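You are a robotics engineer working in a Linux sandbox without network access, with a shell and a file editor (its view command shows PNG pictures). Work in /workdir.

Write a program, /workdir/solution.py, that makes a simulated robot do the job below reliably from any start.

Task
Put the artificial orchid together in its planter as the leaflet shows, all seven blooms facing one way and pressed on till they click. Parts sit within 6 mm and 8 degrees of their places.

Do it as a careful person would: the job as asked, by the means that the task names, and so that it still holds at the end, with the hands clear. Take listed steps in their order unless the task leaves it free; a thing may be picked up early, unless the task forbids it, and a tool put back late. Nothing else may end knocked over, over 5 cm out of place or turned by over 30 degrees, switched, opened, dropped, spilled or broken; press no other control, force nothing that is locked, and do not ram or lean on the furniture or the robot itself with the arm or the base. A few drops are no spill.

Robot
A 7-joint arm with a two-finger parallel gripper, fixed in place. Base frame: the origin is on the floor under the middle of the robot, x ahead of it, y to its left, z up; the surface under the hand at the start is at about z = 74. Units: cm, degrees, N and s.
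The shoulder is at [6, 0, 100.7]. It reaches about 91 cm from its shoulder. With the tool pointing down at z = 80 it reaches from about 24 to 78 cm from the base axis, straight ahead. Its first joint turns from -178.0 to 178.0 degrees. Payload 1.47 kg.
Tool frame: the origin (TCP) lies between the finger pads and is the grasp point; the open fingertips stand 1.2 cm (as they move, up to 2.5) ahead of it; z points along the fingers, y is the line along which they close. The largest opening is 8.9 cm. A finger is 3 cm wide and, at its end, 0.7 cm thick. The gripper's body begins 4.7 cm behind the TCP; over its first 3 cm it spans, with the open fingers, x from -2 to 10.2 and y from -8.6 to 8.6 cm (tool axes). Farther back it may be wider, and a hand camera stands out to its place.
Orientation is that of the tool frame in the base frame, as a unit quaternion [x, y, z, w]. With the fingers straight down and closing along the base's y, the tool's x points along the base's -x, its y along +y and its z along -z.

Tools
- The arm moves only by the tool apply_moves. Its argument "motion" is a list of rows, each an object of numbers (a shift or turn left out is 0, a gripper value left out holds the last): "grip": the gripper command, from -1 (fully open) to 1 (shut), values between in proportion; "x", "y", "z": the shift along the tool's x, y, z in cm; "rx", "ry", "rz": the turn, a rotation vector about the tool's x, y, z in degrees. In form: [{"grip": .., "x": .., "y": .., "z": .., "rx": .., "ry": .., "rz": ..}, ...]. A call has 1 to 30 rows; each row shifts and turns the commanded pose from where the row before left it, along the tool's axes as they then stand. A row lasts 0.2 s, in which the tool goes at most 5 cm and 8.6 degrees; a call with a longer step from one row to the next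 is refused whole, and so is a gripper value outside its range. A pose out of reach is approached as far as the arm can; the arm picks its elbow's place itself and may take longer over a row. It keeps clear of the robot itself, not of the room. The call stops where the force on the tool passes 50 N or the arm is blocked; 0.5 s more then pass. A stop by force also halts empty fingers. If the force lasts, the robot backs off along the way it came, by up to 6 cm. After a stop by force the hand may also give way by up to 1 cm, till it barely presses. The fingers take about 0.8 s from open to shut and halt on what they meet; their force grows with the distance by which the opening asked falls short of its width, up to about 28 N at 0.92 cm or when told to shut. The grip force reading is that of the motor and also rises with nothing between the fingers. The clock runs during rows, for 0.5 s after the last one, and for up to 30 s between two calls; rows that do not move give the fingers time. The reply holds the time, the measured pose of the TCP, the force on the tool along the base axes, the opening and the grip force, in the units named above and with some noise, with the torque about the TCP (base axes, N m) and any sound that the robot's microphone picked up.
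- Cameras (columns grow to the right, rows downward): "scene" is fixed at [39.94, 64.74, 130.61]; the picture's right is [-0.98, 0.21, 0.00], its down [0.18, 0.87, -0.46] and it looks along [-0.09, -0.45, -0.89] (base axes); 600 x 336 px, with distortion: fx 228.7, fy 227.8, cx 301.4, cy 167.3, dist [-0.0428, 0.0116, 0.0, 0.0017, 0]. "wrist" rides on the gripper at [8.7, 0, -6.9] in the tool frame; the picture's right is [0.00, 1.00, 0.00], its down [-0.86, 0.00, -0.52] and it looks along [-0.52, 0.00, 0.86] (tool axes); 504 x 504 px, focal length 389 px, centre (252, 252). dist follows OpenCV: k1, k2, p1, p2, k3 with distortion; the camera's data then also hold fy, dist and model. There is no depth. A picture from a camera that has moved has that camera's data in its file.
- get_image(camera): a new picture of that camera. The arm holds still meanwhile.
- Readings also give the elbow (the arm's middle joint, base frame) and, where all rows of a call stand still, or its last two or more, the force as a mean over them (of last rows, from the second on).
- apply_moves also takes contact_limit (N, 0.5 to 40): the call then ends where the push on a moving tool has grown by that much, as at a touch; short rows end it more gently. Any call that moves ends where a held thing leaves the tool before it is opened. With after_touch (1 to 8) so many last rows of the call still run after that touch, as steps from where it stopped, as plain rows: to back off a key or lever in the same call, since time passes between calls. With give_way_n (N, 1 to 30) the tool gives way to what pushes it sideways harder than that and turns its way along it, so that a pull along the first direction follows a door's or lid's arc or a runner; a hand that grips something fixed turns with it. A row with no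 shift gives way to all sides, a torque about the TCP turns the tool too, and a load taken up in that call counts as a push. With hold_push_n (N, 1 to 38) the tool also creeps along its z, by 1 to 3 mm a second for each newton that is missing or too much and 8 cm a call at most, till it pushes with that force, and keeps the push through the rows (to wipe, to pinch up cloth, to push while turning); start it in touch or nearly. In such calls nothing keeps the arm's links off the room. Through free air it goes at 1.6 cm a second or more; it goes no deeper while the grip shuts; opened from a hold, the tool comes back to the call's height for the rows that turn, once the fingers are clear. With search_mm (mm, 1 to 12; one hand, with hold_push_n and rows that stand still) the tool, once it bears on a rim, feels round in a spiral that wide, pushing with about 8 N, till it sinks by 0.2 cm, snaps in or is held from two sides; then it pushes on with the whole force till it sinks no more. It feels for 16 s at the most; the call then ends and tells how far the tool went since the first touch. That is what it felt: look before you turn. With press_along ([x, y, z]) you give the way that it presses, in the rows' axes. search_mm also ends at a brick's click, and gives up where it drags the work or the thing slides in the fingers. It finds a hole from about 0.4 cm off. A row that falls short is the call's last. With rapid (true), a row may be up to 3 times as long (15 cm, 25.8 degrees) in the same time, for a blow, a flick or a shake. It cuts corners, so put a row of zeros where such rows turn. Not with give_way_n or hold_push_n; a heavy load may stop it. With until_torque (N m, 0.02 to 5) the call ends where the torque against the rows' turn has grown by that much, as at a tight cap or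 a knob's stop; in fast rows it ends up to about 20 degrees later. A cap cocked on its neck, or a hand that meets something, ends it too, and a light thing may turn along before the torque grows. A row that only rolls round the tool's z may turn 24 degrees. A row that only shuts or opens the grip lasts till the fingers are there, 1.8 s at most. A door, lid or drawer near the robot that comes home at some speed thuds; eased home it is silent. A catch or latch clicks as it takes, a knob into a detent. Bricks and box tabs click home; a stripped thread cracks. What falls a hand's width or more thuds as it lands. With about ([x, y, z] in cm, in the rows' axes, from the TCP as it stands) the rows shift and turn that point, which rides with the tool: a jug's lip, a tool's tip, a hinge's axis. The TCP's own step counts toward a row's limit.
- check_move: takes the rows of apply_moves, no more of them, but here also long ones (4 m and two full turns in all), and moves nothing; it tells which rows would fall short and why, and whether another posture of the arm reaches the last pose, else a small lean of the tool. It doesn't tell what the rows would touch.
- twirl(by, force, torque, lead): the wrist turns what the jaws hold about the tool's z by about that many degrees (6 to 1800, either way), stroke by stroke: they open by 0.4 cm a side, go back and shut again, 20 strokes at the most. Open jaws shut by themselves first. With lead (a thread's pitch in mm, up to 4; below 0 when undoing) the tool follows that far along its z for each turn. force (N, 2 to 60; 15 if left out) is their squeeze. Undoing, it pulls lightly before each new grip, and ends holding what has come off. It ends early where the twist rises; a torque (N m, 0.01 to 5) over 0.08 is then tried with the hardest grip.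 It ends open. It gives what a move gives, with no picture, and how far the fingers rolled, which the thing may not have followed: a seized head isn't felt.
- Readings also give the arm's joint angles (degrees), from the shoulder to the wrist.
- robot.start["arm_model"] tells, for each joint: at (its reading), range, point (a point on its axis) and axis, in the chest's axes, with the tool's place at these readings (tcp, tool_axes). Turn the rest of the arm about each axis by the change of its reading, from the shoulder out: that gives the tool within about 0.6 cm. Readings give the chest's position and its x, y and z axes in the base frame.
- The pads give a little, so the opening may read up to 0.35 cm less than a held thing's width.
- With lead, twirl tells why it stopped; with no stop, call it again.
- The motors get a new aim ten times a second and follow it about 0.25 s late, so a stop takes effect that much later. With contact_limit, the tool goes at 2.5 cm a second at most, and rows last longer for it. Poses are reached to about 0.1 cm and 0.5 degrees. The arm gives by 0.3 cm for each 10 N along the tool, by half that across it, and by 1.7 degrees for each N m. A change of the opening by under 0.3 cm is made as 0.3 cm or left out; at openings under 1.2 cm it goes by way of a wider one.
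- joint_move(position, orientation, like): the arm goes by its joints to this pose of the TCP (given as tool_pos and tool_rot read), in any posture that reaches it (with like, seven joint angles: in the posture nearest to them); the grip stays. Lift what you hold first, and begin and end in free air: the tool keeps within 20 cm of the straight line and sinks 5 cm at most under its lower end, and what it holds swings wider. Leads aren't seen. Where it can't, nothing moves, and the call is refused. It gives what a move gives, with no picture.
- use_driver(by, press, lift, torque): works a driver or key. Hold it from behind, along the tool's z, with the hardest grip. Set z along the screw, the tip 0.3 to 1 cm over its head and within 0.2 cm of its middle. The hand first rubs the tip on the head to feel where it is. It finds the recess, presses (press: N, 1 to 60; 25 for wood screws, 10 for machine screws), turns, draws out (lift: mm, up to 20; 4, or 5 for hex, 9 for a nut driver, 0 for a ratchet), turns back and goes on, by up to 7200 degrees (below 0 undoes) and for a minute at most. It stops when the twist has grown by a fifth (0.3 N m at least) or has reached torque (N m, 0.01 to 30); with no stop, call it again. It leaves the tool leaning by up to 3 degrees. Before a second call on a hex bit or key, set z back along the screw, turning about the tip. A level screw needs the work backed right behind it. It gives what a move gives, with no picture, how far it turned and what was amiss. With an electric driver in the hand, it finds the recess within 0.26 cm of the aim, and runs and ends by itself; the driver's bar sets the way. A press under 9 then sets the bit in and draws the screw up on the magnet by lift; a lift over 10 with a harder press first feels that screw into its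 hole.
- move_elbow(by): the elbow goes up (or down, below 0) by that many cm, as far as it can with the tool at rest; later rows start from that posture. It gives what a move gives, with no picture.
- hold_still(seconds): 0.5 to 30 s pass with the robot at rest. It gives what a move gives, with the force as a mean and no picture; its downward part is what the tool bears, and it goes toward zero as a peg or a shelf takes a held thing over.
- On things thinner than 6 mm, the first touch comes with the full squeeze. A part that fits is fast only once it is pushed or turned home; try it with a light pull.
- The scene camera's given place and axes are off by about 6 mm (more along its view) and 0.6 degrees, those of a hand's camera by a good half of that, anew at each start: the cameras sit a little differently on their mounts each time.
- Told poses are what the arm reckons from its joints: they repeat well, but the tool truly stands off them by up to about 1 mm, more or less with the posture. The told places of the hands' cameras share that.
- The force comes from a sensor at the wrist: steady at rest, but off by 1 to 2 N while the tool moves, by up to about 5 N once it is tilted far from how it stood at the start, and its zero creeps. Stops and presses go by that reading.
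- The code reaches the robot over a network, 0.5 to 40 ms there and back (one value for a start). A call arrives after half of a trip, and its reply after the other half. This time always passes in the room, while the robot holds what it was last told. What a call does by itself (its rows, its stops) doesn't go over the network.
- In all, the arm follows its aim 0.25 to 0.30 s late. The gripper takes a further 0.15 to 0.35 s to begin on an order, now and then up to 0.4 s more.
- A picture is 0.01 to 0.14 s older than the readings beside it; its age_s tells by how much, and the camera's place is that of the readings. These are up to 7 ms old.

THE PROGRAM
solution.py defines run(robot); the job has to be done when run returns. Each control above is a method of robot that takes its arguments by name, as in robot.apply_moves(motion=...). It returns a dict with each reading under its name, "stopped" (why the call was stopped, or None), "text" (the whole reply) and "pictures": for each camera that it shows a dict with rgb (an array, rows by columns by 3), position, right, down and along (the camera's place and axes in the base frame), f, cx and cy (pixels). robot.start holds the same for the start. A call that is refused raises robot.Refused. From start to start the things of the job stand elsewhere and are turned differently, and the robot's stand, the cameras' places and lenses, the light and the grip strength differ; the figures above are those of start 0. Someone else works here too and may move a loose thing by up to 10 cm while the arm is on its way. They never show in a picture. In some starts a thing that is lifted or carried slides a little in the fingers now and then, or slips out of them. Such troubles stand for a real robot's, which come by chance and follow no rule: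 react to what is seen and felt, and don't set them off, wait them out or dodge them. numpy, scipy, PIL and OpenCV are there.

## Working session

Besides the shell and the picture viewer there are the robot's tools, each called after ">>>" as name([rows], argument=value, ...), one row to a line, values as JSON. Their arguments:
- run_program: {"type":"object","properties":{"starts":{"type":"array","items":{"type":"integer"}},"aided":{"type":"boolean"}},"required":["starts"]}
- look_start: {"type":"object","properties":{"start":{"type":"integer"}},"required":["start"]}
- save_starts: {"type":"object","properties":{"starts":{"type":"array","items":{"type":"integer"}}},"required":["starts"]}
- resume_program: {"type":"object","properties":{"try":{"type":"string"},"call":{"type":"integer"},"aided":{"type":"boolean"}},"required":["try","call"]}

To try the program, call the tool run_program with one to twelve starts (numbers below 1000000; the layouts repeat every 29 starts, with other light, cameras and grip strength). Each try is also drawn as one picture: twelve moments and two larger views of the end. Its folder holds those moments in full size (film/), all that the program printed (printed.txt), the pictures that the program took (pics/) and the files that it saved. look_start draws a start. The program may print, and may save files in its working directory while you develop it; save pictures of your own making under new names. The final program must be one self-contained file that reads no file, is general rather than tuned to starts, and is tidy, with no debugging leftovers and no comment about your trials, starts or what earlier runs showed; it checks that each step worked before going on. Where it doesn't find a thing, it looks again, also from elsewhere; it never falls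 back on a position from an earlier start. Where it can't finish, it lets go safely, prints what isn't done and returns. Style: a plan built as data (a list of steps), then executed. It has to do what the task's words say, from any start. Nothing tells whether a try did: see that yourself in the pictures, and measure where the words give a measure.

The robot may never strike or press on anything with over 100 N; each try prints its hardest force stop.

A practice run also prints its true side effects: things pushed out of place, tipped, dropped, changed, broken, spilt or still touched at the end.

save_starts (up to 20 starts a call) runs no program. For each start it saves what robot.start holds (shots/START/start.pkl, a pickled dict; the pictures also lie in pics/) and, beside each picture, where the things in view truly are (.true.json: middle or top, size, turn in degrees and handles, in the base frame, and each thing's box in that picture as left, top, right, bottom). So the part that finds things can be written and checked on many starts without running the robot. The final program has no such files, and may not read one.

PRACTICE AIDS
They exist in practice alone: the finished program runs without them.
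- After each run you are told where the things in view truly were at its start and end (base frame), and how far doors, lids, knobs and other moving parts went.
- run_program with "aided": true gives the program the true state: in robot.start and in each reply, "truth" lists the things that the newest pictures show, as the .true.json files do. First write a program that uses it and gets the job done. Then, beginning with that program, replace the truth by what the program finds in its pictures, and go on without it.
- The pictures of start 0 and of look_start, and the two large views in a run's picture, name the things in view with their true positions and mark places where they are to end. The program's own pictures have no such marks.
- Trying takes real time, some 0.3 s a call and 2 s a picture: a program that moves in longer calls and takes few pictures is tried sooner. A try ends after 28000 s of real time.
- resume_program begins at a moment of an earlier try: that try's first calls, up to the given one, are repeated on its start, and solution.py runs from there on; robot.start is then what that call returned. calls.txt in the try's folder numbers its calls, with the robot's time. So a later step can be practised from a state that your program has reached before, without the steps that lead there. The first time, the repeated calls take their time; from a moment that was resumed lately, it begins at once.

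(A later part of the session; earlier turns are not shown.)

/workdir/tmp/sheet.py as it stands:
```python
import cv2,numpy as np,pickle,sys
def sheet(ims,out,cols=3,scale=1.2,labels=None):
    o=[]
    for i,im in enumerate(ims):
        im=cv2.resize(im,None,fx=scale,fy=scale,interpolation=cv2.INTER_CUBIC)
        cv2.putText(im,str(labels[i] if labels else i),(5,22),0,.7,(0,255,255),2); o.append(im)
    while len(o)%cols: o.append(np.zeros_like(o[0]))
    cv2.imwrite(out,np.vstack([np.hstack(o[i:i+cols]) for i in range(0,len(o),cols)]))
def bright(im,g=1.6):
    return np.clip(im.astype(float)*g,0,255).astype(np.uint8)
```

```bash
cd /workdir && cat prog/c_shapes.py prog/d_planning.py prog/f_control.py
```

```text
# ---------------------------------------------------------------- the things
class Block:
    """A thing made of boxes, each a pose and half sizes, with marks: edges where it shows light against dark."""

    def __init__(self, *boxes, marks=()):
        self.boxes = [(T, np.array(half, float)) for T, half in boxes]
        self.marks = np.concatenate(marks) if marks else None
        self.pieces = [apply(T, grid([-1, 1], [-1, 1], [-1, 1]) * half) for T, half in self.boxes]
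        self.middle, self.hull = self.pieces[0].mean(0), np.concatenate(self.pieces)

    def distance(self, points):
        least = np.full(len(points), np.inf)
        for T, half in self.boxes:
            out = np.abs((points - T[:3, 3]) @ T[:3, :3]) - half
            least = np.minimum(least, length(np.maximum(out, 0)) + np.minimum(out.max(1), 0))
        return least

    def crosses(self, eye, points):
        """Which of the lines from the eye to the points pass through the thing."""
        crossed = np.zeros(len(points), bool)
        for T, half in self.boxes:
            origin, way = (eye - T[:3, 3]) @ T[:3, :3], (points - eye) @ T[:3, :3] + 1e-9
            a, b = (-half - origin) / way, (half - origin) / way
            enter, leave = np.minimum(a, b).max(1), np.maximum(a, b).min(1)
            crossed |= (enter < leave) & (leave > 0) & (enter < 1 - 0.1 / length(way))
        return crossed

    def skin(self):
        return skin_of(self.pieces, 0.5)


class Part:
    """A thing made of convex pieces, each an array of corners, listed by colour."""

    def __init__(self, **coloured):
        self.coloured = coloured
        self.pieces = sum(coloured.values(), [])
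        self.skin = skin_of(self.pieces, 0.2)
        self.tree = cKDTree(self.skin)
        self.low, self.high = self.skin.min(0), self.skin.max(0)
        self.middle = self.skin.mean(0)
        self.hull = self.skin[ConvexHull(self.skin).vertices]
        self.spots = {colour: spread_out(skin_of(pieces, 0.4), 48 // len(coloured)) for colour, pieces in coloured.items()}

    def distance(self, points):
        least = length(np.maximum(0, np.maximum(self.low - points, points - self.high)))
        near = least < 7
        least[near] = self.tree.query(points[near], eps=0.03)[0]
        return least


def skin_of(pieces, cell):
    """Points spread over the surfaces of convex pieces."""
    points = []
    for piece in pieces:
        for corners in piece[ConvexHull(piece, qhull_options='QJ').simplices]:
            n = math.ceil(length(corners - np.roll(corners, 1, 0)).max() / cell * 1.3)
            a, b = np.triu_indices(n + 1)
            points.append(np.c_[a, b - a, n - b] / n @ corners)
    return thin_out(np.concatenate(points), cell)


def slab(half_x, half_y, height):
    """A box that hangs below its frame."""
    return shift(0, 0, -height / 2), (half_x, half_y, height / 2)


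def border(half_x, half_y, T=np.eye(4), count=12, light_inside=True):
    """Marks round a rectangle: for each a point, a second along the edge and a third on the dark side."""
    out = 1 if light_inside else -1
    marks = []
    for side in (1, -1):
        for across, along, a, b in ((X, Y, half_x, half_y), (Y, X, half_y, half_x)):
            spots = np.linspace(-1, 1, max(4, round(count * b / max(a, b))) + 2)[1:-1]
            marks += [side * a * across + spot * b * along + 0.05 * np.array([0 * X, along, out * side * across])
                      for spot in spots]
    return apply(T, np.array(marks))


def lathe(profile, at=(0, 0, 0), sides=16):
    """A round piece from its radii and heights."""
    around = np.arange(sides) * 360 / sides
    return np.concatenate([np.c_[r * cos(around), r * sin(around), np.full(sides, z)] for r, z in profile]) + at


def rod(a, b, radius):
    size = length(b - a)
    ends = [(0.7 * radius, -0.7 * radius), (radius, 0), (radius, size), (0.7 * radius, size + 0.7 * radius)]
    return apply(frame(b - a, Y, a), lathe(ends, sides=10))


PEG = 2.27
COLLAR = 0.67


def plug():
    """The square peg and the round collar of a leaf or spike. The frame's origin is the collar's foot."""
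    return [grid([-0.4, 0.4], [-0.4, 0.4], [0, -PEG]), lathe([(COLLAR, 0), (COLLAR, 2.02), (0.5, 2.7)])]


def leaf(rib, widths, fold):
    """A leaf arching towards +x, from the control points of its midrib and its half widths."""
    def curve(u):
        k = np.arange(5)
        return np.array([1, 4, 6, 4, 1]) * u[:, None] ** k * (1 - u[:, None]) ** (4 - k) @ np.insert(rib, 1, 0, 1)
    u = np.linspace(0, 1, 15)
    normal = np.cross(unit(curve(u + 1e-4) - curve(u - 1e-4)), Y)
    half = CubicSpline([0, .1, .25, .45, .65, .8, .92, 1], widths)(u)
    section = [(0, 0, 0.09), (0.5, 0.12, 0.1), (1, fold, 0.115)]
    return Part(green=plug() + [
        np.array([curve(u)[j] + side * half[j] * out * Y + (half[j] * rise + face * thick) * normal[j]
                  for j in (i, i + 1) for out, rise, thick in section for face in (1, -1)])
        for i in range(len(u) - 1) for side in (1, -1)])


PIN_FOOT, PIN_TOP = 0.89, 1.78


def spike(stems, pins):
    """A flower spike arching towards +x. The first stem ends in the bud; pins stand on the given nodes."""
    stems = [np.insert(np.array(stem, float), 1, 0, 1) for stem in stems]
    nodes = np.insert(np.array(pins, float), 1, 0, 1)
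    pieces = plug() + [rod(a, b, 0.28) for stem in stems for a, b in zip(stem, stem[1:])]
    pieces.append(lathe([(0.66 * cos(a), 0.68 * sin(a)) for a in range(-75, 76, 30)], stems[0][-1], 10))
    for node in nodes:
        pieces += [lathe([(0.3, 0.1), (0.4, 0.45), (0.445, PIN_FOOT)], node, 12),
                   lathe([(0.19, PIN_FOOT), (0.19, PIN_TOP - 0.15), (0.1, PIN_TOP)], node, 10)]
    part = Part(green=pieces)
    part.stem, part.seats = stems[0], nodes + PIN_FOOT * Z
    return part


CAP = 0.7


def bloom():
    """A bloom facing +x. The frame's origin is the foot of its cap."""
    u = np.array([0, .15, .3, .45, .6, .75, .85, .93, 1])
    petals = []
    for lean, size, width, peak, blunt, depth, slope in [
            (0, 2.417, 0.838, 1.442, 0.755, 0.786, 0.109), (79.5, 2.426, 1.248, 1.351, 0.661, 0.841, 0.12),
            (143.2, 2.477, 0.725, 1.57, 0.742, 0.823, 0.094), (180, 1.3, 0.44, 1.2, 0.6, 0.95, 0.42)]:
        half = width * np.sin(np.pi * (0.985 * u + 0.005) ** peak) ** blunt
        flat = np.array([(depth + slope * r + face, side * h, r)
                         for r, h in zip(u * size, half) for side in (1, -1) for face in (0.025, -0.025)])
        petals += [apply(shift(1.2 * Z) @ turn(X, a), flat) for a in {lean % 360, -lean % 360}]
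    return Part(green=[lathe([(CAP, 0), (CAP, 1.75), (0.65, 1.86), (0.44, 2.0)], sides=24)], pink=petals)


SOCKETS = {'long leaf': [upright(6.6, 0, 0, 0), upright(-6.6, 0, 0, 180)],
           'short leaf': [upright(0, 1.4, 0, 90), upright(0, -1.4, 0, -90)],
           'spike': [upright(3, 0, 0, 0), upright(-3, 0, 0, 180)]}
LEAF_HOLES = [upright(x, -2.25, 0, 90) for x in (-10.5, -3.5, 3.5, 10.5)]
SPIKE_HOLES = {'short spike': upright(9.5, -2.8, 0, 180), 'tall spike': upright(-4, 2.8, 0, 0)}
POSTS = [upright(x, y, 1.85, -90) for x, y in [(-6.8, -3), (0, -3), (6.8, -3), (-10.2, 3.8), (-3.4, 3.8), (3.4, 3.8),
                                               (10.2, 3.8)]]
BOARD = turn(Y, 30) @ shift(0, 0, 15) @ turn(Y, 90)

SHAPES = {
    'long leaf': leaf([(0.231, 2.4), (1.048, 4.186), (4.674, 6.966), (10.505, 5.053), (12.467, 3.566)],
                      [0.704, 1.161, 1.83, 2.414, 2.367, 1.796, 1.01, 0.194], 0.347),
    'short leaf': leaf([(0.17, 2.4), (0.559, 4.18), (3.363, 7.141), (7.201, 5.014), (8.455, 3.617)],
                       [0.611, 0.962, 1.546, 2.036, 1.986, 1.49, 0.83, 0.204], 0.325),
    'short spike': spike([[(0, 2.5), (0, 9.65), (1, 11.63), (3, 12.64), (8.3, 12.65), (13.5, 10.94), (15.78, 9.5)]],
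                         [(3, 12.64), (8.3, 12.65), (13.5, 10.94)]),
    'tall spike': spike([[(0, 2.5), (0, 16.65), (0.4, 18.87), (1.4, 20.27), (6.7, 20.47), (11.9, 18.16), (14.17, 16.41)],
                         [(0, 15.5), (-2.04, 17.46), (-4, 18.16)]],
                        [(-4, 18.16), (1.4, 20.27), (6.7, 20.47), (11.9, 18.16)]),
    'bloom': bloom(),
    'moss': Block(slab(8.5, 2.8, 4), marks=[border(half, half, T, 4, half > 0.5) for half in (0.712, 0.386)
                                            for T in sum(SOCKETS.values(), [])]),
    'planter': Block(slab(10, 4.4, 7), marks=[border(10, 4.4, count=24), border(8.58, 2.88, np.eye(4), 24, False)]),
    'leaf rack': Block(slab(13.5, 4.5, 3), marks=[border(13.5, 4.5, count=24)]
                       + [border(0.445, 0.445, T, 4, False) for T in LEAF_HOLES]),
    'spike rack': Block(slab(12, 4.5, 3), marks=[border(12, 4.5, count=24)]),
    'bloom rack': Block(slab(13, 5.4, 1.2), marks=[border(13, 5.4, count=24)]),
    'leaflet': Block((BOARD @ shift(0, 0, 0.3), (15.2, 21.1, 0.3)), (shift(12, 0, 4), (7.5, 21.1, 4)),
                     marks=[border(15, 21, BOARD, 30)]),
    'room': Block((shift(0, 0, TABLE - 50), (200, 200, 50)), (shift(-10.2, 17.1, 120), (3, 3, 50)),
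                  (shift(-10.2, 17.1, 150), (12, 12, 9))),
}


class Thing:
    def __init__(self, kind, T, shape=None):
        self.kind, self.shape, self.T = kind, shape or SHAPES[kind], T

    @property
    def place(self):
        return self.T[:3, 3]

    def distance(self, points):
        return self.shape.distance(self.local(points))

    def local(self, points):
        return (points - self.T[:3, 3]) @ self.T[:3, :3]

    @property
    def middle(self):
        return apply(self.T, self.shape.middle)


# ---------------------------------------------------------------- keeping clear
def ball_room(things, centres, radii):
    """The least gap between the things and each set of balls; centres is (sets, balls, 3)."""
    points = centres.reshape(-1, 3)
    least = np.full(len(points), np.inf)
    for thing in things:
        least = np.minimum(least, thing.distance(points))
    return (least.reshape(centres.shape[:-1]) - radii).min(-1)


def hand_room(things, tools, width):
    """The least gap between the things and the hand at each of the tool poses."""
    balls = np.r_[hand_balls(width, True), ARM_BALLS[-3:, 1:]]
    return ball_room(things, apply(np.asarray(tools), balls[:, :3]), balls[:, 3])


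def arm_centres(frames):
    links = frames[:, ARM_BALLS[:, 0].astype(int)]
    return np.einsum('nkij,kj->nki', links[..., :3, :3], ARM_BALLS[:, 1:4]) + links[..., :3, 3]


class Space:
    """The free space for the arm with the hand at one opening, perhaps holding a part."""

    def __init__(self, things, width, load=None):
        self.things, self.hand = list(things), hand_balls(round(width, 1))
        if load is not None:
            self.hand = np.r_[self.hand, np.insert(thin_out(load, 1.0), 3, 0.5, 1)]

    def arm_room(self, q):
        """The least gap between the arm's links and the things, or the robot itself."""
        frames = link_frames(q)
        arm, radii = arm_centres(frames), ARM_BALLS[:, 4]
        hand = apply(frames[:, 6], self.hand[:, :3])
        base = np.broadcast_to(BASE_BALLS[:, :3], (len(arm), len(BASE_BALLS), 3))
        inner, inner_radii = np.concatenate([base, arm[:, :12]], 1), np.r_[BASE_BALLS[:, 3], radii[:12]]
        to_hand = length(hand[:, :, None] - inner[:, None]) - self.hand[:, 3:] - inner_radii
        to_wrist = length(arm[:, 11:, None] - inner[:, None, :9]) - radii[11:, None] - inner_radii[:9]
        own = np.minimum(to_hand.min((1, 2)), to_wrist.min((1, 2)))
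        return np.minimum(ball_room(self.things, arm[:, :-3], radii[:-3]), np.where(own < 1, own - 1, 99))

    def tool_room(self, tools):
        balls = np.r_[self.hand, ARM_BALLS[-3:, 1:]]
        return ball_room(self.things, apply(np.asarray(tools), balls[:, :3]), balls[:, 3])

    def room(self, q):
        return np.minimum(self.arm_room(q), self.tool_room(link_frames(q)[:, 6]))

    def stances(self, T, near, ways=(), keep=6, step=6.0):
        """The best clear postures for tool pose T, with costs; the tool can go on by each shift in ways."""
        q = postures(T, step)
        if len(q):
            q = q[limit_room(q) > 4]
        if not len(q):
            return q, np.zeros(0)
        cost = awkwardness(q) + travel(q, near)
        order = np.argsort(cost)[:40]
        q, cost = q[order], cost[order]
        ok = self.arm_room(q) > 1.5
        end = q
        for way in ways:
            passed = follow(end, way)
            end = passed[-1]
            ok &= (limit_room(passed).min(0) > 4) & (self.arm_room(end) > 1.0)
            ok &= np.abs(np.diff(passed, axis=0)).max((0, 2)) < 12
            cost = cost + awkwardness(end)
        order = np.flatnonzero(ok)[np.argsort(cost[ok])][:keep]
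        return q[order], cost[order]

    def route(self, start, goal, lean=180):
        """Postures that lead from start to goal in straight joint moves, well clear of things, or None."""
        ends = np.array([start, goal])
        end_tools, end_room = link_frames(ends)[:, 6], self.room(ends)

        def clear(a, b):
            q = a + np.linspace(0, 1, 2 + int(np.abs(b - a).sum() / 4))[:, None] * (b - a)
            tools = link_frames(q)[:, 6]
            away = length(tools[:, None, :3, 3] - end_tools[:, :3, 3])
            need = np.minimum(3.5, (np.minimum(0.7 * end_room, end_room - 0.1) + 0.15 * away).min(1))
            if angle(tools[:, :3, 2], -Z).max() > max(min(lean, 105), angle(end_tools[:, :3, 2], -Z).max() + 3):
                return False
            return all((self.room(q[part]) >= need[part]).all() for part in (np.s_[::5], np.s_[:]))

        if clear(start, goal):
            return [goal]
        nodes = [start, goal]
        for q, T in zip(ends, end_tools):
            for way in (Z, unit(Z - T[:3, 2]), unit(Z + unit((SHOULDER - T[:3, 3]) * (1, 1, 0)))):
                nodes += list(follow(q, 32 * way, 4)[[2, 4, 6, 8], 0])
        random = np.random.default_rng(0)
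        verdicts = {}
        for spread in (0, 25, 50, 80):
            mix = random.random((60 if spread else 0, 1))
            extra = start * mix + goal * (1 - mix) + random.normal(0, 1, (len(mix), 7)) * spread
            extra = np.r_[nodes[2:], extra] if not spread else extra
            extra = extra[(limit_room(extra) > 4) & (self.room(extra) > 3)]
            nodes = (nodes if spread else nodes[:2]) + list(extra[np.argsort(awkwardness(extra))][:24])
            path = lazy_search(np.array(nodes), clear, verdicts)
            if path:
                return path
        return None


def travel(a, b):
    """A cost for going from one posture to another."""
    change = np.abs(np.asarray(a) - b)
    return 0.7 * change.max(-1) + 0.1 * change.sum(-1)


def lazy_search(nodes, clear, verdicts, patience=120):
    """The cheapest chain from node 0 to node 1; links are tested only when they are about to be used."""
    cost = travel(nodes[:, None], nodes[None]) + 25
    queue, done, tests = [(0, 0, [0])], set(), 0
    while queue and tests < patience:
        _, spent, chain = heapq.heappop(queue)
        here = chain[-1]
        if here in done:
            continue
        if len(chain) > 1:
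            link = tuple(sorted(chain[-2:]))
            if link not in verdicts:
                verdicts[link] = clear(*nodes[list(link)])
                tests += 1
            if not verdicts[link]:
                continue
        if here == 1:
            return list(nodes[chain[1:]])
        done.add(here)
        for i in set(range(len(nodes))) - done:
            total = spent + cost[here, i]
            heapq.heappush(queue, (total + (cost[i, 1] if i != 1 else 0), total, chain + [i]))
    return None


# ---------------------------------------------------------------- moving the robot
class Arm:
    """Moves the robot and keeps its last reading."""

    def __init__(self, robot):
        self.robot, self.reading, self.grip = robot, robot.start, -1.0

    @property
    def tool(self):
        return pose(Rotation.from_quat(self.reading['tool_rot']).as_matrix(), self.reading['tool_pos'])

    @property
    def joints(self):
        return np.array(self.reading['joint angles'], float)

    @property
    def width(self):
        return self.reading['gripper_width']

    @property
    def force(self):
        return np.array(self.reading['force'], float)

    def call(self, control, **arguments):
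        """Runs one control and tells why it stopped early, if it did."""
        self.reading = getattr(self.robot, control)(**arguments)
        return self.reading['stopped']

    def move(self, *goals, step=4.0, rest=1, **options):
        """Takes the tool through the poses in straight lines."""
        rows, here = [], self.tool
        for goal in goals:
            distance, twist = apart(here, goal)
            for T in between(here, goal, max(1, math.ceil(distance / step), math.ceil(twist / min(8, 8 * step)))):
                rows.append(dict(zip(('x', 'y', 'z', 'rx', 'ry', 'rz'), offset(here, T).tolist()), grip=self.grip))
                here = T
        rows += [{'grip': self.grip}] * rest
        for first in range(0, len(rows), 30):
            if self.call('apply_moves', motion=rows[first:first + 30], **options):
                break
        return self.reading['stopped']

    def set_hand(self, width):
        self.grip = float(np.clip(1 - 2 * width / OPEN, -1, 1))
        self.call('apply_moves', motion=[{'grip': self.grip}])

    def swing(self, goal):
        """Goes to a posture by the joints, in short stages. Tells whether the arm kept to them."""
        start = self.joints
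        stages = math.ceil(np.abs(goal - start).max() / 45)
        for q in start + np.outer(np.arange(1, stages + 1) / stages, goal - start):
            T = tool_at(q)
            try:
                stopped = self.call('joint_move', position=T[:3, 3].tolist(), like=q.tolist(),
                                    orientation=Rotation.from_matrix(T[:3, :3]).as_quat().tolist())
            except self.robot.Refused:
                return False
            if stopped or np.abs(self.joints - q).max() > 15:
                return False
        return True
```

```bash
cd /workdir && cat prog/e_vision.py; cat tmp/lib.py; cat src/dev2.py; cat src/s1.py
```

```text
# ---------------------------------------------------------------- pictures
MOUNT = frame((-0.517, 0, 0.856), (-0.856, 0, -0.517), (8.68, 0, -6.93))


class Camera:
    """The hand camera's place on the tool and its colour balance, both found anew in each run."""

    def __init__(self):
        self.mount, self.gain = MOUNT, np.ones(3, np.float32)

    def balance(self, views):
        """Makes the table top, the darkest of the common colours, a grey of 70."""
        pixels = np.concatenate([cv2.blur(v.raw, (7, 7))[::6, ::6][~v.fingers[::6, ::6]] for v in views])
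        logs = np.log(pixels + 1)
        tone = np.c_[logs[:, 1] / 3, logs[:, [0, 2]] - logs[:, 1:2]]
        tried = tone[::80]
        crowd = cKDTree(tone).query_ball_point(tried, 0.06, return_length=True)
        dark = tried[:, 0] < tried[crowd > 0.35 * crowd.max(), 0].min() + 0.1
        table = length(tone - tried[(crowd * dark).argmax()]) < 0.1
        self.gain = (70 / np.median(pixels[table], 0)).astype(np.float32)


def ramp(value, low, high):
    return np.clip((value - low) / (high - low), 0, 1)


def sample(image, pixels, outside=0):
    flat = pixels.reshape(-1, pixels.shape[-2], 2).astype(np.float32)
    values = cv2.remap(image, flat, None, cv2.INTER_LINEAR, borderValue=outside)
    return values.reshape(pixels.shape[:-1] + image.shape[2:])


class View:
    """A picture of the hand camera, with the tool's pose and the hand's opening as they were."""

    def __init__(self, camera, picture, tool_place, width):
        self.camera, self.raw = camera, picture['rgb'].astype(np.float32)
        self.focal, self.centre = picture['f'], np.array([picture['cx'], picture['cy']]) - 0.5
        self.size = np.array(self.raw.shape[1::-1])
        self.tool = pose((frame(picture['along'], picture['down'], 0) @ inverse(MOUNT))[:3, :3], tool_place)
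        tip, half = fingertip(width), width / 2
        self.hand = Thing('hand', self.tool, Block(*[box for side in (1, -1) for box in (
            (shift(0, side * (half + 0.45), tip - 1.9), (1.62, 0.5, 2.02)),
            (shift(0, side * (half + 1.0), tip - 2.6), (1.2, 0.7, 1.7)),
            (shift(0, side * (half + 2.1), tip - 6), (1.8, 2.2, 2.4)))]))

    @property
    def T(self):
        return self.tool @ self.camera.mount

    def project(self, points):
        T = self.T
        local = (points - T[:3, 3]) @ T[:3, :3]
        return self.focal * local[..., :2] / np.maximum(local[..., 2:], 0.5) + self.centre

    def scale(self, point):
        """Pixels to a cm at that point."""
        return self.focal / max(3, np.dot(point - self.T[:3, 3], self.T[:3, 2]))

    def covers(self, pixels, margin=0):
        return ((pixels > margin) & (pixels < self.size - 1 - margin)).all(-1)

    def shows(self, thing):
        pixels = self.project(apply(thing.T, thing.shape.hull))
        ahead = (apply(thing.T, thing.shape.hull) - self.T[:3, 3]) @ self.T[:3, 2] > 1
        return ahead.any() and (pixels[ahead].max(0) > 0).all() and (pixels[ahead].min(0) < self.size).all()

    def silhouette(self, T, pieces, zoom=1):
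        mask = np.zeros(self.size[::-1] * zoom, np.uint8)
        corners = (self.project(apply(T, np.concatenate(pieces))) + 0.5) * zoom - 0.5
        corners = np.round(np.clip(corners, -9000, 9000) * 16).astype(np.int32)
        for piece in np.split(corners, np.cumsum([len(piece) for piece in pieces[:-1]], dtype=int)):
            cv2.fillConvexPoly(mask, cv2.convexHull(piece), 1, cv2.LINE_8, 4)
        return mask

    def shadow(self, things, grow=0):
        """The pixels that the things cover."""
        mask = np.zeros(self.size[::-1], np.uint8)
        for thing in things:
            if self.shows(thing):
                mask |= self.silhouette(thing.T, thing.shape.pieces)
        return cv2.dilate(mask, np.ones((2 * grow + 1,) * 2, np.uint8)) > 0

    def fingers(self):
        return self.shadow([self.hand], 6)

    def image(self):
        return self.raw * self.camera.gain

    def colours(self):
        """How surely each pixel has each of the colours that matter."""
        r, g, b = cv2.split(cv2.GaussianBlur(self.image, (0, 0), 0.7))
        total = r + g + b + 30
        plain = 1 - ramp((np.maximum(np.maximum(r, g), b) - np.minimum(np.minimum(r, g), b)) / total, 0.06, 0.09)
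        return {'green': ramp(np.minimum(2 * g - r - b, 3 * (g - r)) / total, 0.04, 0.10),
                'pink': ramp((np.minimum(r, b) - g) / total, 0.01, 0.05),
                'wood': ramp((r - b) / total, 0.06, 0.09) * ramp(r - g, 0, 8) * ramp(g - b, 0, 8),
                'white': ramp(g, 115, 145) * plain,
                'table': ramp(g, 35, 45) * (1 - ramp(g, 95, 110)) * plain}


# ---------------------------------------------------------------- fitting shapes to edges
def outline(view, T, pieces):
    """Points on the outline of the pieces, in their own frame, with their outward directions in the picture."""
    corners = np.concatenate(pieces)
    pixels = view.project(apply(T, corners)).astype(np.float32)
    starts = np.cumsum([0] + [len(piece) for piece in pieces])
    rings = [a + cv2.convexHull(pixels[a:b], returnPoints=False)[:, 0] for a, b in zip(starts, starts[1:])]
    i, j = np.concatenate(rings), np.concatenate([np.roll(ring, -1) for ring in rings])
    sides = pixels[j] - pixels[i]
    run = np.r_[0, np.cumsum(length(sides))]
    at = np.arange(1, run[-1], max(2.0, 0.15 * view.scale(apply(T, corners.mean(0)))))
    k = np.searchsorted(run, at) - 1
    part = ((at - run[k]) / (run[k + 1] - run[k]))[:, None]
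    normals = unit(sides[k, ::-1] * (1, -1))
    beyond = (pixels[i[k]] + part * sides[k])[:, None] + normals[:, None] * np.array([[1.1], [2.5]])
    free = sample(view.silhouette(T, pieces, 2), np.round(2 * beyond + 0.5)).max(1) == 0
    return (corners[i[k]] * (1 - part) + corners[j[k]] * part)[free], normals[free]


def nearest_edges(view, pixels, normals, reach, colour):
    """The offset along each normal to the likeliest edge, and how clear that is. With no colour, light must end."""
    steps = np.arange(-round(reach) - 3, round(reach) + 3.1, 0.5)
    probes = pixels[:, None] + normals[:, None] * steps[:, None]
    slope = 2 * ndimage.gaussian_filter1d(sample(view.image, probes), 1.4, axis=1, order=1, mode='nearest')
    slope = length(slope) if colour else np.maximum(0, -slope[..., 0])
    inner = slope[:, 6:-6]
    clear = (inner >= slope[:, 5:-7]) & (inner >= slope[:, 7:-5])
    clear = clear * inner / (inner + 6) * (1 - 0.3 * np.abs(steps[6:-6]) / reach)
    if colour:
        sure = sample(view.colours[colour], probes)
        clear *= np.maximum(sure[:, 2:-10], sure[:, 4:-8]) * (1 - np.minimum(sure[:, 10:-2], sure[:, 11:-1]))
    rows, best = np.arange(len(pixels)), clear.argmax(1)
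    before, peak, after = (slope[rows, best + k] for k in (5, 6, 7))
    between_steps = np.clip((before - after) / (2 * (before - 2 * peak + after) - 1e-6), -1, 1)
    return steps[best + 6] + 0.5 * between_steps, clear[rows, best]


class Sight:
    """What one view shows of one thing, given the other things that may hide it or blend with it."""

    def __init__(self, view, thing, others):
        self.view, self.thing = view, thing
        self.screens = [view.hand] + [t for t in others if isinstance(t.shape, Block) and t.kind != 'room']
        self.clutter = view.shadow([t for t in others if isinstance(t.shape, Part)], 2).astype(np.uint8)

    def visible(self, points, margin):
        eye, pixels = self.view.T[:3, 3], self.view.project(points)
        ok = self.view.covers(pixels, margin) & ((points - eye) @ self.view.T[:3, 2] > 3)
        for screen in self.screens:
            ok &= ~screen.shape.crosses(screen.local(eye), screen.local(points))
        return ok

    def expected(self, T):
        """For each colour, the points of the thing at pose T that should show as edges, and their normals."""
        view, shape = self.view, self.thing.shape
        if isinstance(shape, Block):
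            at, along, dark = np.moveaxis(view.project(apply(T, shape.marks)), 1, 0)
            normals = unit((along - at)[:, ::-1] * (1, -1))
            yield None, shape.marks[:, 0], normals * np.sign(dots(normals, dark - at))[:, None]
            return
        depth = {colour: length(apply(T, spots.mean(0)) - view.T[:3, 3]) for colour, spots in shape.spots.items()}
        nearer = []
        for colour in sorted(depth, key=depth.get):
            points, normals = outline(view, T, shape.coloured[colour])
            if nearer and len(points):
                free = sample(view.silhouette(T, nearer), view.project(apply(T, points))) == 0
                points, normals = points[free], normals[free]
            yield colour, points, normals
            nearer = nearer + shape.coloured[colour]

    def match(self, T, reach):
        """Finds edges within reach (cm) of the expected ones. Tells how many were expected."""
        self.scale = self.view.scale(apply(T, self.thing.shape.middle))
        reach = np.clip(reach * self.scale, 2, 30)
        found, count = [np.zeros((0, 7))], 0
        for colour, points, normals in self.expected(T):
            if not len(points):
                continue
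            pixels = self.view.project(apply(T, points))
            ok = self.visible(apply(T, points), 5) & (sample(self.clutter, pixels) == 0)
            if ok.any():
                off, clear = nearest_edges(self.view, pixels[ok], normals[ok], reach, colour)
                found.append(np.c_[points[ok], normals[ok], pixels[ok] + off[:, None] * normals[ok]][clear > 0.25])
                count += ok.sum()
        self.points, self.normals, self.edges = np.split(np.concatenate(found), [3, 5], axis=1)
        self.reach = reach
        return count

    def misses(self, T):
        return dots(self.view.project(apply(T, self.points)) - self.edges, self.normals)

    def equations(self, T, pivot):
        """Weighted misses, and their slopes for nudges of the thing about the pivot and of the camera's mount."""
        C, world = self.view.T, apply(T, self.points)
        local = (world - C[:3, 3]) @ C[:3, :3]
        pull = np.c_[self.normals, -dots(self.normals, local[:, :2]) / local[:, 2]] * self.view.focal / local[:, 2:]
        push, lever = pull @ C[:3, :3].T @ pivot[:3, :3], (world - pivot[:3, 3]) @ pivot[:3, :3]
        miss = self.misses(T)
        weight = 0.5 / np.sqrt(1 + (miss / max(0.6, self.reach / 4)) ** 2)
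        slopes = np.c_[push, np.radians(np.cross(lever, push)), -pull, -np.radians(np.cross(local, pull))]
        return miss * weight, slopes * weight[:, None]


FREE = (3, 3, 3, 30, 30, 30)
LEVEL = (3, 3, 0.05, 0.1, 0.1, 30)


def fit(thing, views, others, spread=FREE, reaches=(1.0, 0.6, 0.3, 0.15, 0.1), pivot=None):
    """The pose near thing.T that suits the edges best, the share of edges that agree, and their number.

    spread tells how far the thing may shift along and turn about the axes of the pivot.
    """
    pivot = shift(thing.middle) if pivot is None else pivot
    others = [other for other in others if other is not thing]
    sights = [Sight(view, thing, others) for view in views if view.shows(thing)]
    T, held, v, stiff, count = thing.T, inverse(pivot) @ thing.T, np.zeros(6), 1 / np.array(spread) ** 2, 0
    for reach in reaches if sights else ():
        count = sum(sight.match(T, reach) for sight in sights)
        for _ in range(4):
            miss, slopes = map(np.concatenate, zip(*(sight.equations(T, pivot @ shift(v[:3])) for sight in sights)))
            J = slopes[:, :6]
            v = v - np.linalg.solve(J.T @ J + np.diag(stiff), J.T @ miss + stiff * v)
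            T = pivot @ nudge(v) @ held
    agree = sum((np.abs(sight.misses(T)) < max(1.2, 0.08 * sight.scale)).sum() for sight in sights)
    return T, agree / max(count, 1), count


def calibrate(camera, things, views, others):
    """Finds the camera's mount together with the poses of some level blocks."""
    sights = [[Sight(view, thing, [t for t in others if t is not thing]) for view in views if view.shows(thing)]
              for thing in things]
    stiff = 1 / np.r_[np.tile((3, 3, 0.005, 0.02, 0.02, 30), len(things)), 0.5, 0.5, 0.5, 0.5, 0.5, 0.5] ** 2
    starts = [upright(*thing.place[:2], TABLE + PATTERNS[thing.kind][1], yaw_of(thing.T)) for thing in things]
    v = np.concatenate([offset(T, thing.T) for T, thing in zip(starts, things)] + [offset(MOUNT, camera.mount)])
    for reach in (1.0, 0.6, 0.3, 0.2, 0.1, 0.1):
        for thing, group in zip(things, sights):
            for sight in group:
                sight.match(thing.T, min(reach, 0.25) if thing.kind == 'moss' else reach)
        for _ in range(3):
            A, b = np.diag(stiff), stiff * v
            for k, (thing, group) in enumerate(zip(things, sights)):
                miss, J = map(np.concatenate, zip(*(sight.equations(thing.T, thing.T) for sight in group)))
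                columns = np.r_[6 * k:6 * k + 6, -6:0]
                A[np.ix_(columns, columns)] += J.T @ J
                b[columns] += J.T @ miss
            v = v - np.linalg.solve(A, b)
            camera.mount = MOUNT @ nudge(v[-6:])
            for k, thing in enumerate(things):
                thing.T = starts[k] @ nudge(v[6 * k:6 * k + 6])


# ---------------------------------------------------------------- finding things
class Chart:
    """The table seen from above, put together from views, in cells of half a cm."""
    CELL = 0.5
    XS, YS = np.arange(-30, 115, CELL), np.arange(-100, 115, CELL)

    def __init__(self, views):
        self.views = views

    def layer(self, colour, z):
        """The mean of that colour in the plane at height z, and how many views see each cell."""
        points = np.stack(np.broadcast_arrays(self.XS, self.YS[:, None], z), -1)
        total, seen = np.zeros((2,) + points.shape[:2], np.float32)
        for view in self.views:
            pixels, free = view.project(points), (~view.fingers).astype(np.float32)
            total += sample(view.colours[colour] * free, pixels)
            seen += sample(free, pixels)
        return total / np.maximum(seen, 0.01), seen

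    def peaks(self, colour, z, boxes, yaws, count):
        """The level poses at which the colour best suits a pattern of boxes (x from, x to, half y, weight)."""
        layer, seen = self.layer(colour, z)
        layer = np.where(seen > 0.5, layer, 0.3).astype(np.float32)
        radius = max(math.hypot(max(-box[0], box[1]), box[2]) for box in boxes)
        x, y = np.meshgrid(*[np.arange(-int(radius / self.CELL), int(radius / self.CELL) + 1) * self.CELL] * 2)
        best, best_yaw = np.full(layer.shape, -9.0), np.zeros(layer.shape)
        for yaw in yaws:
            u, v = x * cos(yaw) + y * sin(yaw), y * cos(yaw) - x * sin(yaw)
            pattern, taken = np.zeros(x.shape, np.float32), np.zeros(x.shape, bool)
            for low, high, half, weight in boxes:
                box = (u >= low) & (u <= high) & (np.abs(v) <= half) & ~taken
                pattern[box], taken = weight / box.sum(), taken | box
            score = cv2.filter2D(layer, -1, pattern)
            best_yaw[score > best] = yaw
            best = np.maximum(best, score)
        rows, columns = np.nonzero((best == ndimage.maximum_filter(best, 7)) & (best > 0.25))
        order = np.argsort(-best[rows, columns])[:count]
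        return [(best[i, j], upright(self.XS[j], self.YS[i], z, best_yaw[i, j]))
                for i, j in zip(rows[order], columns[order])]


def patch(half_x, half_y):
    """The pattern of a rectangle of one colour with none of it round about."""
    return [(-half_x + 1.2, half_x - 1.2, half_y - 1.2, 0.3), (-half_x, half_x, half_y, 0.7),
            (-half_x - 1.5, half_x + 1.5, half_y + 1.5, -1)]


PATTERNS = {  # colour, height of the top, pattern
    'planter': ('white', 7, [(-8.6, 8.6, 2.9, 0), (-10, 10, 4.4, 1), (-12, 12, 6.4, -1)]),
    'leaflet': ('white', 0, [(0, 3, 21, 1), (0, 3, 24, -0.5), (-3, 0, 24, -0.7)]),
    'moss': ('green', 4, patch(8.5, 2.8)),
    'leaf rack': ('wood', 3, patch(13.5, 4.5)),
    'bloom rack': ('wood', 1.2, patch(13, 5.4)),
    'spike rack': ('wood', 3, patch(12, 4.5)),
}


def find_block(kind, views, others):
    """The block of that kind as it stands on the table, or None."""
    colour, height, boxes = PATTERNS[kind]
    yaws = range(0, 360, 4) if kind == 'leaflet' else range(0, 180, 4)
    best = (0.9, None)
    for score, T in Chart(views).peaks(colour, TABLE + height, boxes, yaws, 4):
        if any(other.distance(T[None, :3, 3] - Z)[0] < 0 for other in others if isinstance(other.shape, Block)):
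            continue
        for flip in (0, 180) if kind == 'leaf rack' else (0,):
            thing = Thing(kind, T @ turn(Z, flip))
            reaches = (0.4, 0.3, 0.15) if kind == 'moss' else (2, 1, 0.5, 0.3)
            thing.T, agree, count = fit(thing, views, others, (3, 3, 0.3, 0.5, 0.5, 30), reaches, shift(thing.place))
            print('    ', kind, thing.place.round(1), round(yaw_of(thing.T)), round(score, 2), round(agree, 2), count)
            if count > 40 and score + agree > best[0]:
                best = (score + agree, thing)
    return best[1]


import glob,json,pickle,sys,time
for _f in sorted(glob.glob('/workdir/prog/*.py')): exec(compile(open(_f).read(),_f,'exec'))
sys.path.insert(0,'/workdir/tmp')
from sheet import sheet
def rundir(s): return sorted(glob.glob(f'/workdir/runs/0[12][0189]_start{s}'))[-1]
def rawlog(s): return pickle.load(open(rundir(s)+'/ex.pkl','rb'))
def truth_of(s): return pickle.load(open(rundir(s)+'/truth.pkl','rb'))
NAME={'stone planter':'planter','moss block':'moss','leaf block':'leaf rack','spike block':'spike rack','bloom peg block':'bloom rack','leaflet':'leaflet','long leaf':'long leaf','short leaf':'short leaf','short flower spike':'short spike','tall flower spike':'tall spike','orchid bloom':'bloom'}
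def views_of(L,cam=None):
    cam=cam or Camera();V=[]
    for n,p,r in L:
        v=View(cam,p,r['tool_pos'],r['gripper_width']);v.name=n;V.append(v)
    return cam,V
def draw(v,things,S=1,g=.7,pts=()):
    im=cv2.resize(((np.clip(v.image[:,:,::-1],0,255)/255.)**g*255).astype('u1'),None,fx=S,fy=S,interpolation=cv2.INTER_CUBIC)
    for t in things:
        if t.kind=='room' or np.dot(t.middle-v.T[:3,3],v.T[:3,2])<3: continue
        for c,p,n in Sight(v,t,[]).expected(t.T):
            for q in v.project(apply(t.T,p)):
                if np.abs(q).max()<2000: cv2.circle(im,(int((q[0]+.5)*S),int((q[1]+.5)*S)),1 if S>1 else 0,(0,0,255) if 'short' not in t.kind else (255,255,0),-1)
    for q in pts: cv2.circle(im,(int((q[0]+.5)*S),int((q[1]+.5)*S)),1,(255,0,0),-1)
    return im
import pickle, time
LOG = []
def ortho(R):
    u,_,vt=np.linalg.svd(R);return u@vt
def lifted(T,h): return shift(0,0,h)@T
class Dev(Arm):
    things=[];load=None
    def say(s,tag):
        r=s.reading;print(f"{tag}: t={r['time_s']} p={r['tool_pos']} F={r['force']} M={r['wrist_torque']} w={r['gripper_width']} gf={r['grasp_force']}")
        ex=[l for l in r['text'].split('\n') if not l.startswith(('time_s','tool_','force','wrist_t','gripper_w','grasp_f','joint ang','elbow','chest','joints allow'))]
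        if ex: print('   ',ex)
    def go(s,T,ways=(),things=None):
        sp=Space(s.things if things is None else things,s.width,s.load)
        for k in range(3):
            q,c=sp.stances(T,s.joints,ways)
            if not len(q): print('no stance');raise Trouble
            path=None
            for qq in q[:3]:
                path=sp.route(s.joints,qq)
                if path: break
            if not path: print('no route',sp.room(q),sp.room(s.joints));raise Trouble
            if all(s.swing(p) for p in path): return
            print('swing failed',s.joints,path,s.reading['stopped'])
        raise Trouble
    def shot(s,name):
        s.call('hold_still',seconds=.5);p=s.robot.get_image(camera='wrist')
        LOG.append((name,p['pictures']['wrist'],{k:v for k,v in s.reading.items() if k not in ('pictures','truth')}))
        pickle.dump(LOG,open('ex.pkl','wb'))
    def look(s,tgt,dist,az,tilt,name):
        d=np.array([sin(tilt)*cos(az),sin(tilt)*sin(az),cos(tilt)]);C=frame(-d,-np.array([cos(az),sin(az),0])*-1,np.array(tgt)+dist*d)
        s.go(C@inverse(CAM0));s.shot(name)
CAM0=pose(ortho(np.array([[0, 1, 0], [-0.856, 0, -0.517], [-0.517, 0, 0.856]]).T), [8.68, 0, -6.93])
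MOSS=upright(47.507,7.55,82.43,62.42)
LEAF=pose(ortho(np.array([[0.158,-0.987,0.009],[0.987,0.158,0.036],[-0.037,0.003,0.999]])),[46.79,28.26,77.04])
SSP=upright(48.654,-27.136,77,79.4)@turn(Y,2.1);TSP=upright(56.714,-14.479,77,-100.6)@turn(Y,2.1)
WORLD={'room':Thing('room',np.eye(4)),'planter':Thing('planter',upright(47.575,7.577,81,62.41)),'moss':Thing('moss',MOSS),
 'lr':Thing('leaf rack',upright(43.5,31.1,77,-98)),'sr':Thing('spike rack',upright(53.2,-17.9,77,-101)),'br':Thing('bloom rack',upright(35.3,-21.7,75.2,-90)),
 'leaflet':Thing('leaflet',upright(62.9,2.4,74,-3)),'ssp':Thing('short spike',SSP),'tsp':Thing('tall spike',TSP),'leaf':Thing('long leaf',LEAF)}
def tipgrasp(z,y,p,w): return frame(z,y,p)@shift(0,0,-fingertip(w))
def aim(eye,target,roll):
    return frame(np.subtract(target,eye),X+.01*Y,eye)@turn(Z,roll)@inverse(CAM0)
def best_go(a,Ts):
    sp=Space(a.things,a.width)
    opts=[]
    Ts=np.array(Ts);Ts=Ts[sp.tool_room(Ts)>2]
    for T in Ts:
        q,c=sp.stances(T,a.joints,keep=2,step=12.)
        opts+=list(zip(c,q))
    opts.sort(key=lambda o:o[0])
    for c,q in opts[:4]:
        path=sp.route(a.joints,q)
        if path and all(a.swing(p) for p in path): return True
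    print('failed',len(opts));return False
def polar(r,az,z): return np.array([r*cos(az),r*sin(az),z])
def run(robot):
    a=Dev(robot);truth={}
    a.move(lifted(a.tool,117-a.tool[2,3]),rest=0)
    SHAPES['all']=Block((shift(75,0,88),(50,120,14)),(shift(0,80,88),(40,50,14)))
    a.things=[WORLD['room'],Thing('all',np.eye(4))]
    views=[(polar(52,az,130),polar(55,az,74)) for az in (-48,-16,16,48,80)]+[(polar(75,az,124),polar(67,az,74)) for az in (64,32,0,-32)]
    if math.degrees(math.atan2(a.tool[1,3],a.tool[0,3]))>16: views=views[4::-1]+views[:4:-1]
    def shot(name):
        a.call('hold_still',seconds=.5);p=robot.get_image(camera='wrist')
        LOG.append((name,p['pictures']['wrist'],{k:v for k,v in a.reading.items() if k not in ('pictures','truth')}))
        for t in p['truth']:
            if isinstance(t,dict): truth[t['name'],tuple(t['centre'])]=t
    t0=time.time()
    for e,t in views:
        if best_go(a,[aim(e,t,r) for r in range(0,360,45)]): shot('survey')
    print(time.time()-t0,a.reading['time_s'])
    T=list(truth.values())
    a.things=[WORLD['room']]
    for t in T:
        big=t['name']=='leaflet' or 'spike' in t['name']
        if t['name']=='leaflet': print(t)
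        r=max(t['size'])/2 if t['name']=='leaflet' else None
        h=(t['size'][0]/2+1,t['size'][1]/2+1,t['size'][2]/2+1) if t['tilt']<10 else (7,7,4)
        SHAPES['b']=Block((np.eye(4),h));a.things.append(Thing('b',upright(*t['centre'],t['yaw'])))
    m=[t for t in T if t['name']=='moss block']
    if m and any(t['name']=='leaflet' for t in T):
        c=np.array(m[0]['centre'])+2*Z;az0=math.degrees(math.atan2(c[1],c[0]))
        for k,(daz,tilt,roll) in enumerate(((180,30,90),(90,25,0),(0,15,-90),(-90,25,0))):
            Ts=[]
            for d in (24,28,33):
                for da in (0,25,-25):
                    e=c+d*np.array([sin(tilt)*cos(az0+daz+da),sin(tilt)*sin(az0+daz+da),cos(tilt)])
                    down=-polar(1,az0+(90,90,0,-90)[k]+(60,0,0,0)[k],0)
                    Ts.append(frame(c-e,down,e)@inverse(CAM0))
                if best_go(a,Ts[-3:]): shot('moss');break
    print(time.time()-t0,a.reading['time_s'])
    pickle.dump(LOG,open('ex.pkl','wb'));pickle.dump(T,open('truth.pkl','wb'))
```

View /workdir/start0/pics/000_scene.png

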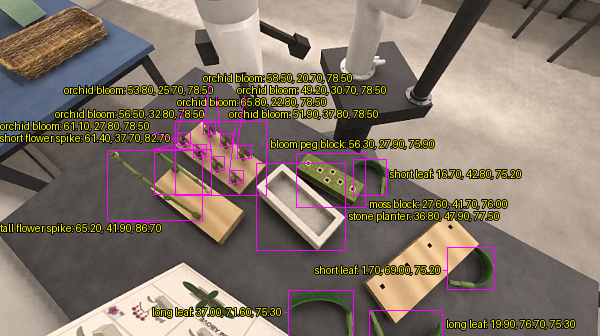

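```bash
cd /workdir && cat src/q2.py; cat tmp/sh.py; cat tmp/cal.py; cat runs/016_start6/printed.txt | cut -c1-250; ls runs/016_start6 runs/017_start6
```

```text
def run(robot):
    a=Dev(robot);a.grip=1.
    S=MOSS@shift(6.6,0,0)
    for i in range(4):
        a.move(lifted(a.tool,-.1),rest=2);a.say('down')
    a.shot('pushed')
    a.call('apply_moves',motion=[{'grip':1.}]*3,hold_push_n=4,search_mm=2);a.say('search');a.shot('searched')
    a.call('hold_still',seconds=.5);a.say('still')
    a.set_hand(7);a.say('open');a.shot('open')
    a.move(lifted(a.tool,6));a.shot('up')
import sys,pickle,cv2,numpy as np
sys.path.insert(0,'/workdir/tmp')
from sheet import *
import glob
run=sorted(glob.glob('/workdir/runs/%s*'%sys.argv[1]))[-1]
L=pickle.load(open(run+'/ex.pkl','rb'))
cols=int(sys.argv[2]) if len(sys.argv)>2 else 3
sheet([((p['rgb'][:,:,::-1]/255.)**.7*255).astype('u1') for n,p,r in L],'/workdir/tmp/a.png',cols,min(1.3,3.6/cols),[n for n,p,r in L])
exec(open('/workdir/tmp/eng.py').read())
def sockets(g):
    a,b,c=g[:3];return [(a,0),(-a,0),(b,0),(-b,0),(0,c),(0,-c)]
def moss_model(g):
    P=[];N=[];S=[]
    for x,y in sockets(g):
        for h,sg in ((g[3],1),(g[4],-1)):
            p,n=square(x,y,h,h);P.append(p);N.append(n);S+=[sg]*len(p)
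    return np.concatenate(P),np.concatenate(N),np.array(S)
def blobs(v):
    r=cv2.GaussianBlur(v.img[...,0],(0,0),1)
    m=(r>0.6*np.percentile(r,99.8)).astype('u1')
    out=[]
    for th in (.5,.6,.7):
        cs,h=cv2.findContours((r>th*np.percentile(r,99.8)).astype('u1'),cv2.RETR_CCOMP,cv2.CHAIN_APPROX_NONE)
        for c,hh in zip(cs,h[0]):
            if hh[3]>=0 and 40<cv2.contourArea(c)<900 and cv2.contourArea(cs[hh[3]])<6*cv2.contourArea(c): out.append(c[:,0].mean(0))
    return np.array(out)
def calib(views,x0,free_geo=True,free_f=False,verbose=True):
    g0=np.array([6.3,2.9,1.35,.7,.37])
    x=np.r_[np.zeros(7),x0,g0]
    def M(x): return pose(rot([0,0,1],x[10]),x[7:10])
    def setc(x):
        for v in views: v.cal(x[:7])
    # blobs first
    B=[blobs(v) for v in views]
    for it in range(3):
        setc(x);obs=[]
        for v,b in zip(views,B):
            if not len(b): continue
            uv=v.proj(app(M(x),np.array([(a,c,0) for a,c in sockets(x[11:])])))
            d=np.linalg.norm(b[:,None]-uv[None],axis=2);k=d.argmin(1);ok=d.min(1)<20
            obs.append((v,k[ok],b[ok]))
        def res(y):
            setc(y);S=app(M(y),np.array([(a,c,0) for a,c in sockets(y[11:])]))
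            return np.concatenate([(v.proj(S[k])-b).ravel() for v,k,b in obs]+[y[:6],y[6:7]*100,y[14:]-g0[3:]])
        x=least_squares(res,x,loss='soft_l1').x
    for reach in (4,2,2):
        setc(x);obs=[]
        P,N,S=moss_model(x[11:]);T=M(x)
        for v in views:
            uv,n=img_normal(v,app(T,P),N@T[:3,:3].T);n*=S[:,None]
            off,w=step_edges(v.img[...,0],uv,n,reach)
            ok=(w>8)&(sample(FM,uv[None])[0]==0)
            obs.append((v,np.flatnonzero(ok),(uv+n*off[:,None])[ok],n[ok]))
        def res(y,split=False):
            setc(y);X=app(M(y),moss_model(y[11:])[0])
            r=[dots(v.proj(X[k])-b,n) for v,k,b,n in obs]
            if split: return r
            return np.concatenate(r+[y[:6]*.3,y[6:7]*(0.01 if free_f else 100)])
        x=least_squares(res,x,loss='soft_l1',f_scale=.5).x
    if verbose:
        print('cam',np.round(x[:7],3),'moss',np.round(x[7:11],3),'geo',np.round(x[11:],3))
        print('rms',[ (len(r),round(float(np.std(r)),2)) for r in res(x,True)])
    return x
if __name__=='__main__':
  for run,x0 in (('007_start6',[32.8,9.2,78,-97]),('007_start12',[26.3,-36.1,78,-105])):
    L=pickle.load(open(f'/workdir/runs/{run}/ex.pkl','rb'))
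    for mode in (0,1):
        views=[V(p,r['tool_pos'] if mode else None) for n,p,r in L if n=='moss']
        x=calib(views,x0)
    calib(views,x0,free_f=True)
    calib(views[::2],x0);calib(views[1::2],x0)
    print(np.round([ (v.Pc[:3,3]-v.P0[:3,3]) for v in views],2))
    np.save(f'/workdir/runs/{run}/cal.npy',x)
[[-1.          0.          0.          5.7       ]
 [ 0.          1.          0.          0.        ]
 [ 0.          0.         -1.          7.60150262]
 [ 0.          0.          0.          1.        ]]
at: t=54.1 p=[47.76, 34.16, 84.45] F=[-0.1, 0.4, 0.0] M=[-0.05, -0.01, 0.01] w=7.48 gf=0.1
at: t=55.1 p=[47.76, 34.16, 84.47] F=[-0.1, 0.2, -0.1] M=[-0.03, -0.01, 0.01] w=7.48 gf=0.1
shut: t=57.0 p=[47.72, 34.18, 84.45] F=[-0.1, 0.0, -0.1] M=[0.0, 0.01, 0.0] w=4.96 gf=27.6
    ['mean force: [-0.12, 0.14, -0.04]']
lifted: t=60.4 p=[47.72, 34.19, 89.36] F=[-0.1, 0.2, -0.5] M=[-0.02, 0.0, 0.0] w=4.96 gf=27.7
near: t=67.8 p=[53.29, 18.29, 93.44] F=[0.0, 0.2, -0.2] M=[-0.02, 0.0, 0.0] w=4.96 gf=27.0
[53.20173596 18.45229253 90.03150262]
near: t=69.1 p=[53.19, 18.48, 92.86] F=[-0.1, -0.2, 0.0] M=[0.04, 0.0, 0.0] w=4.96 gf=27.7
down: t=71.7 p=[53.16, 18.44, 92.41] F=[0.0, 0.0, -0.3] M=[0.0, 0.01, 0.0] w=4.96 gf=27.0
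down: t=73.3 p=[53.14, 18.5, 92.23] F=[-0.3, 0.8, -0.5] M=[0.1, 0.0, -0.03] w=4.96 gf=27.0
    ["stopped in row 5: the force on the tool changed by as much as was asked; the commanded pose now lies on the row's line, as far along as the tool got"]
runs/016_start6:
calls.txt
ex.pkl
film
film.png
pics
printed.txt
solution.py

runs/017_start6:
calls.txt
ex.pkl
film
film.png
pics
printed.txt
solution.py
```

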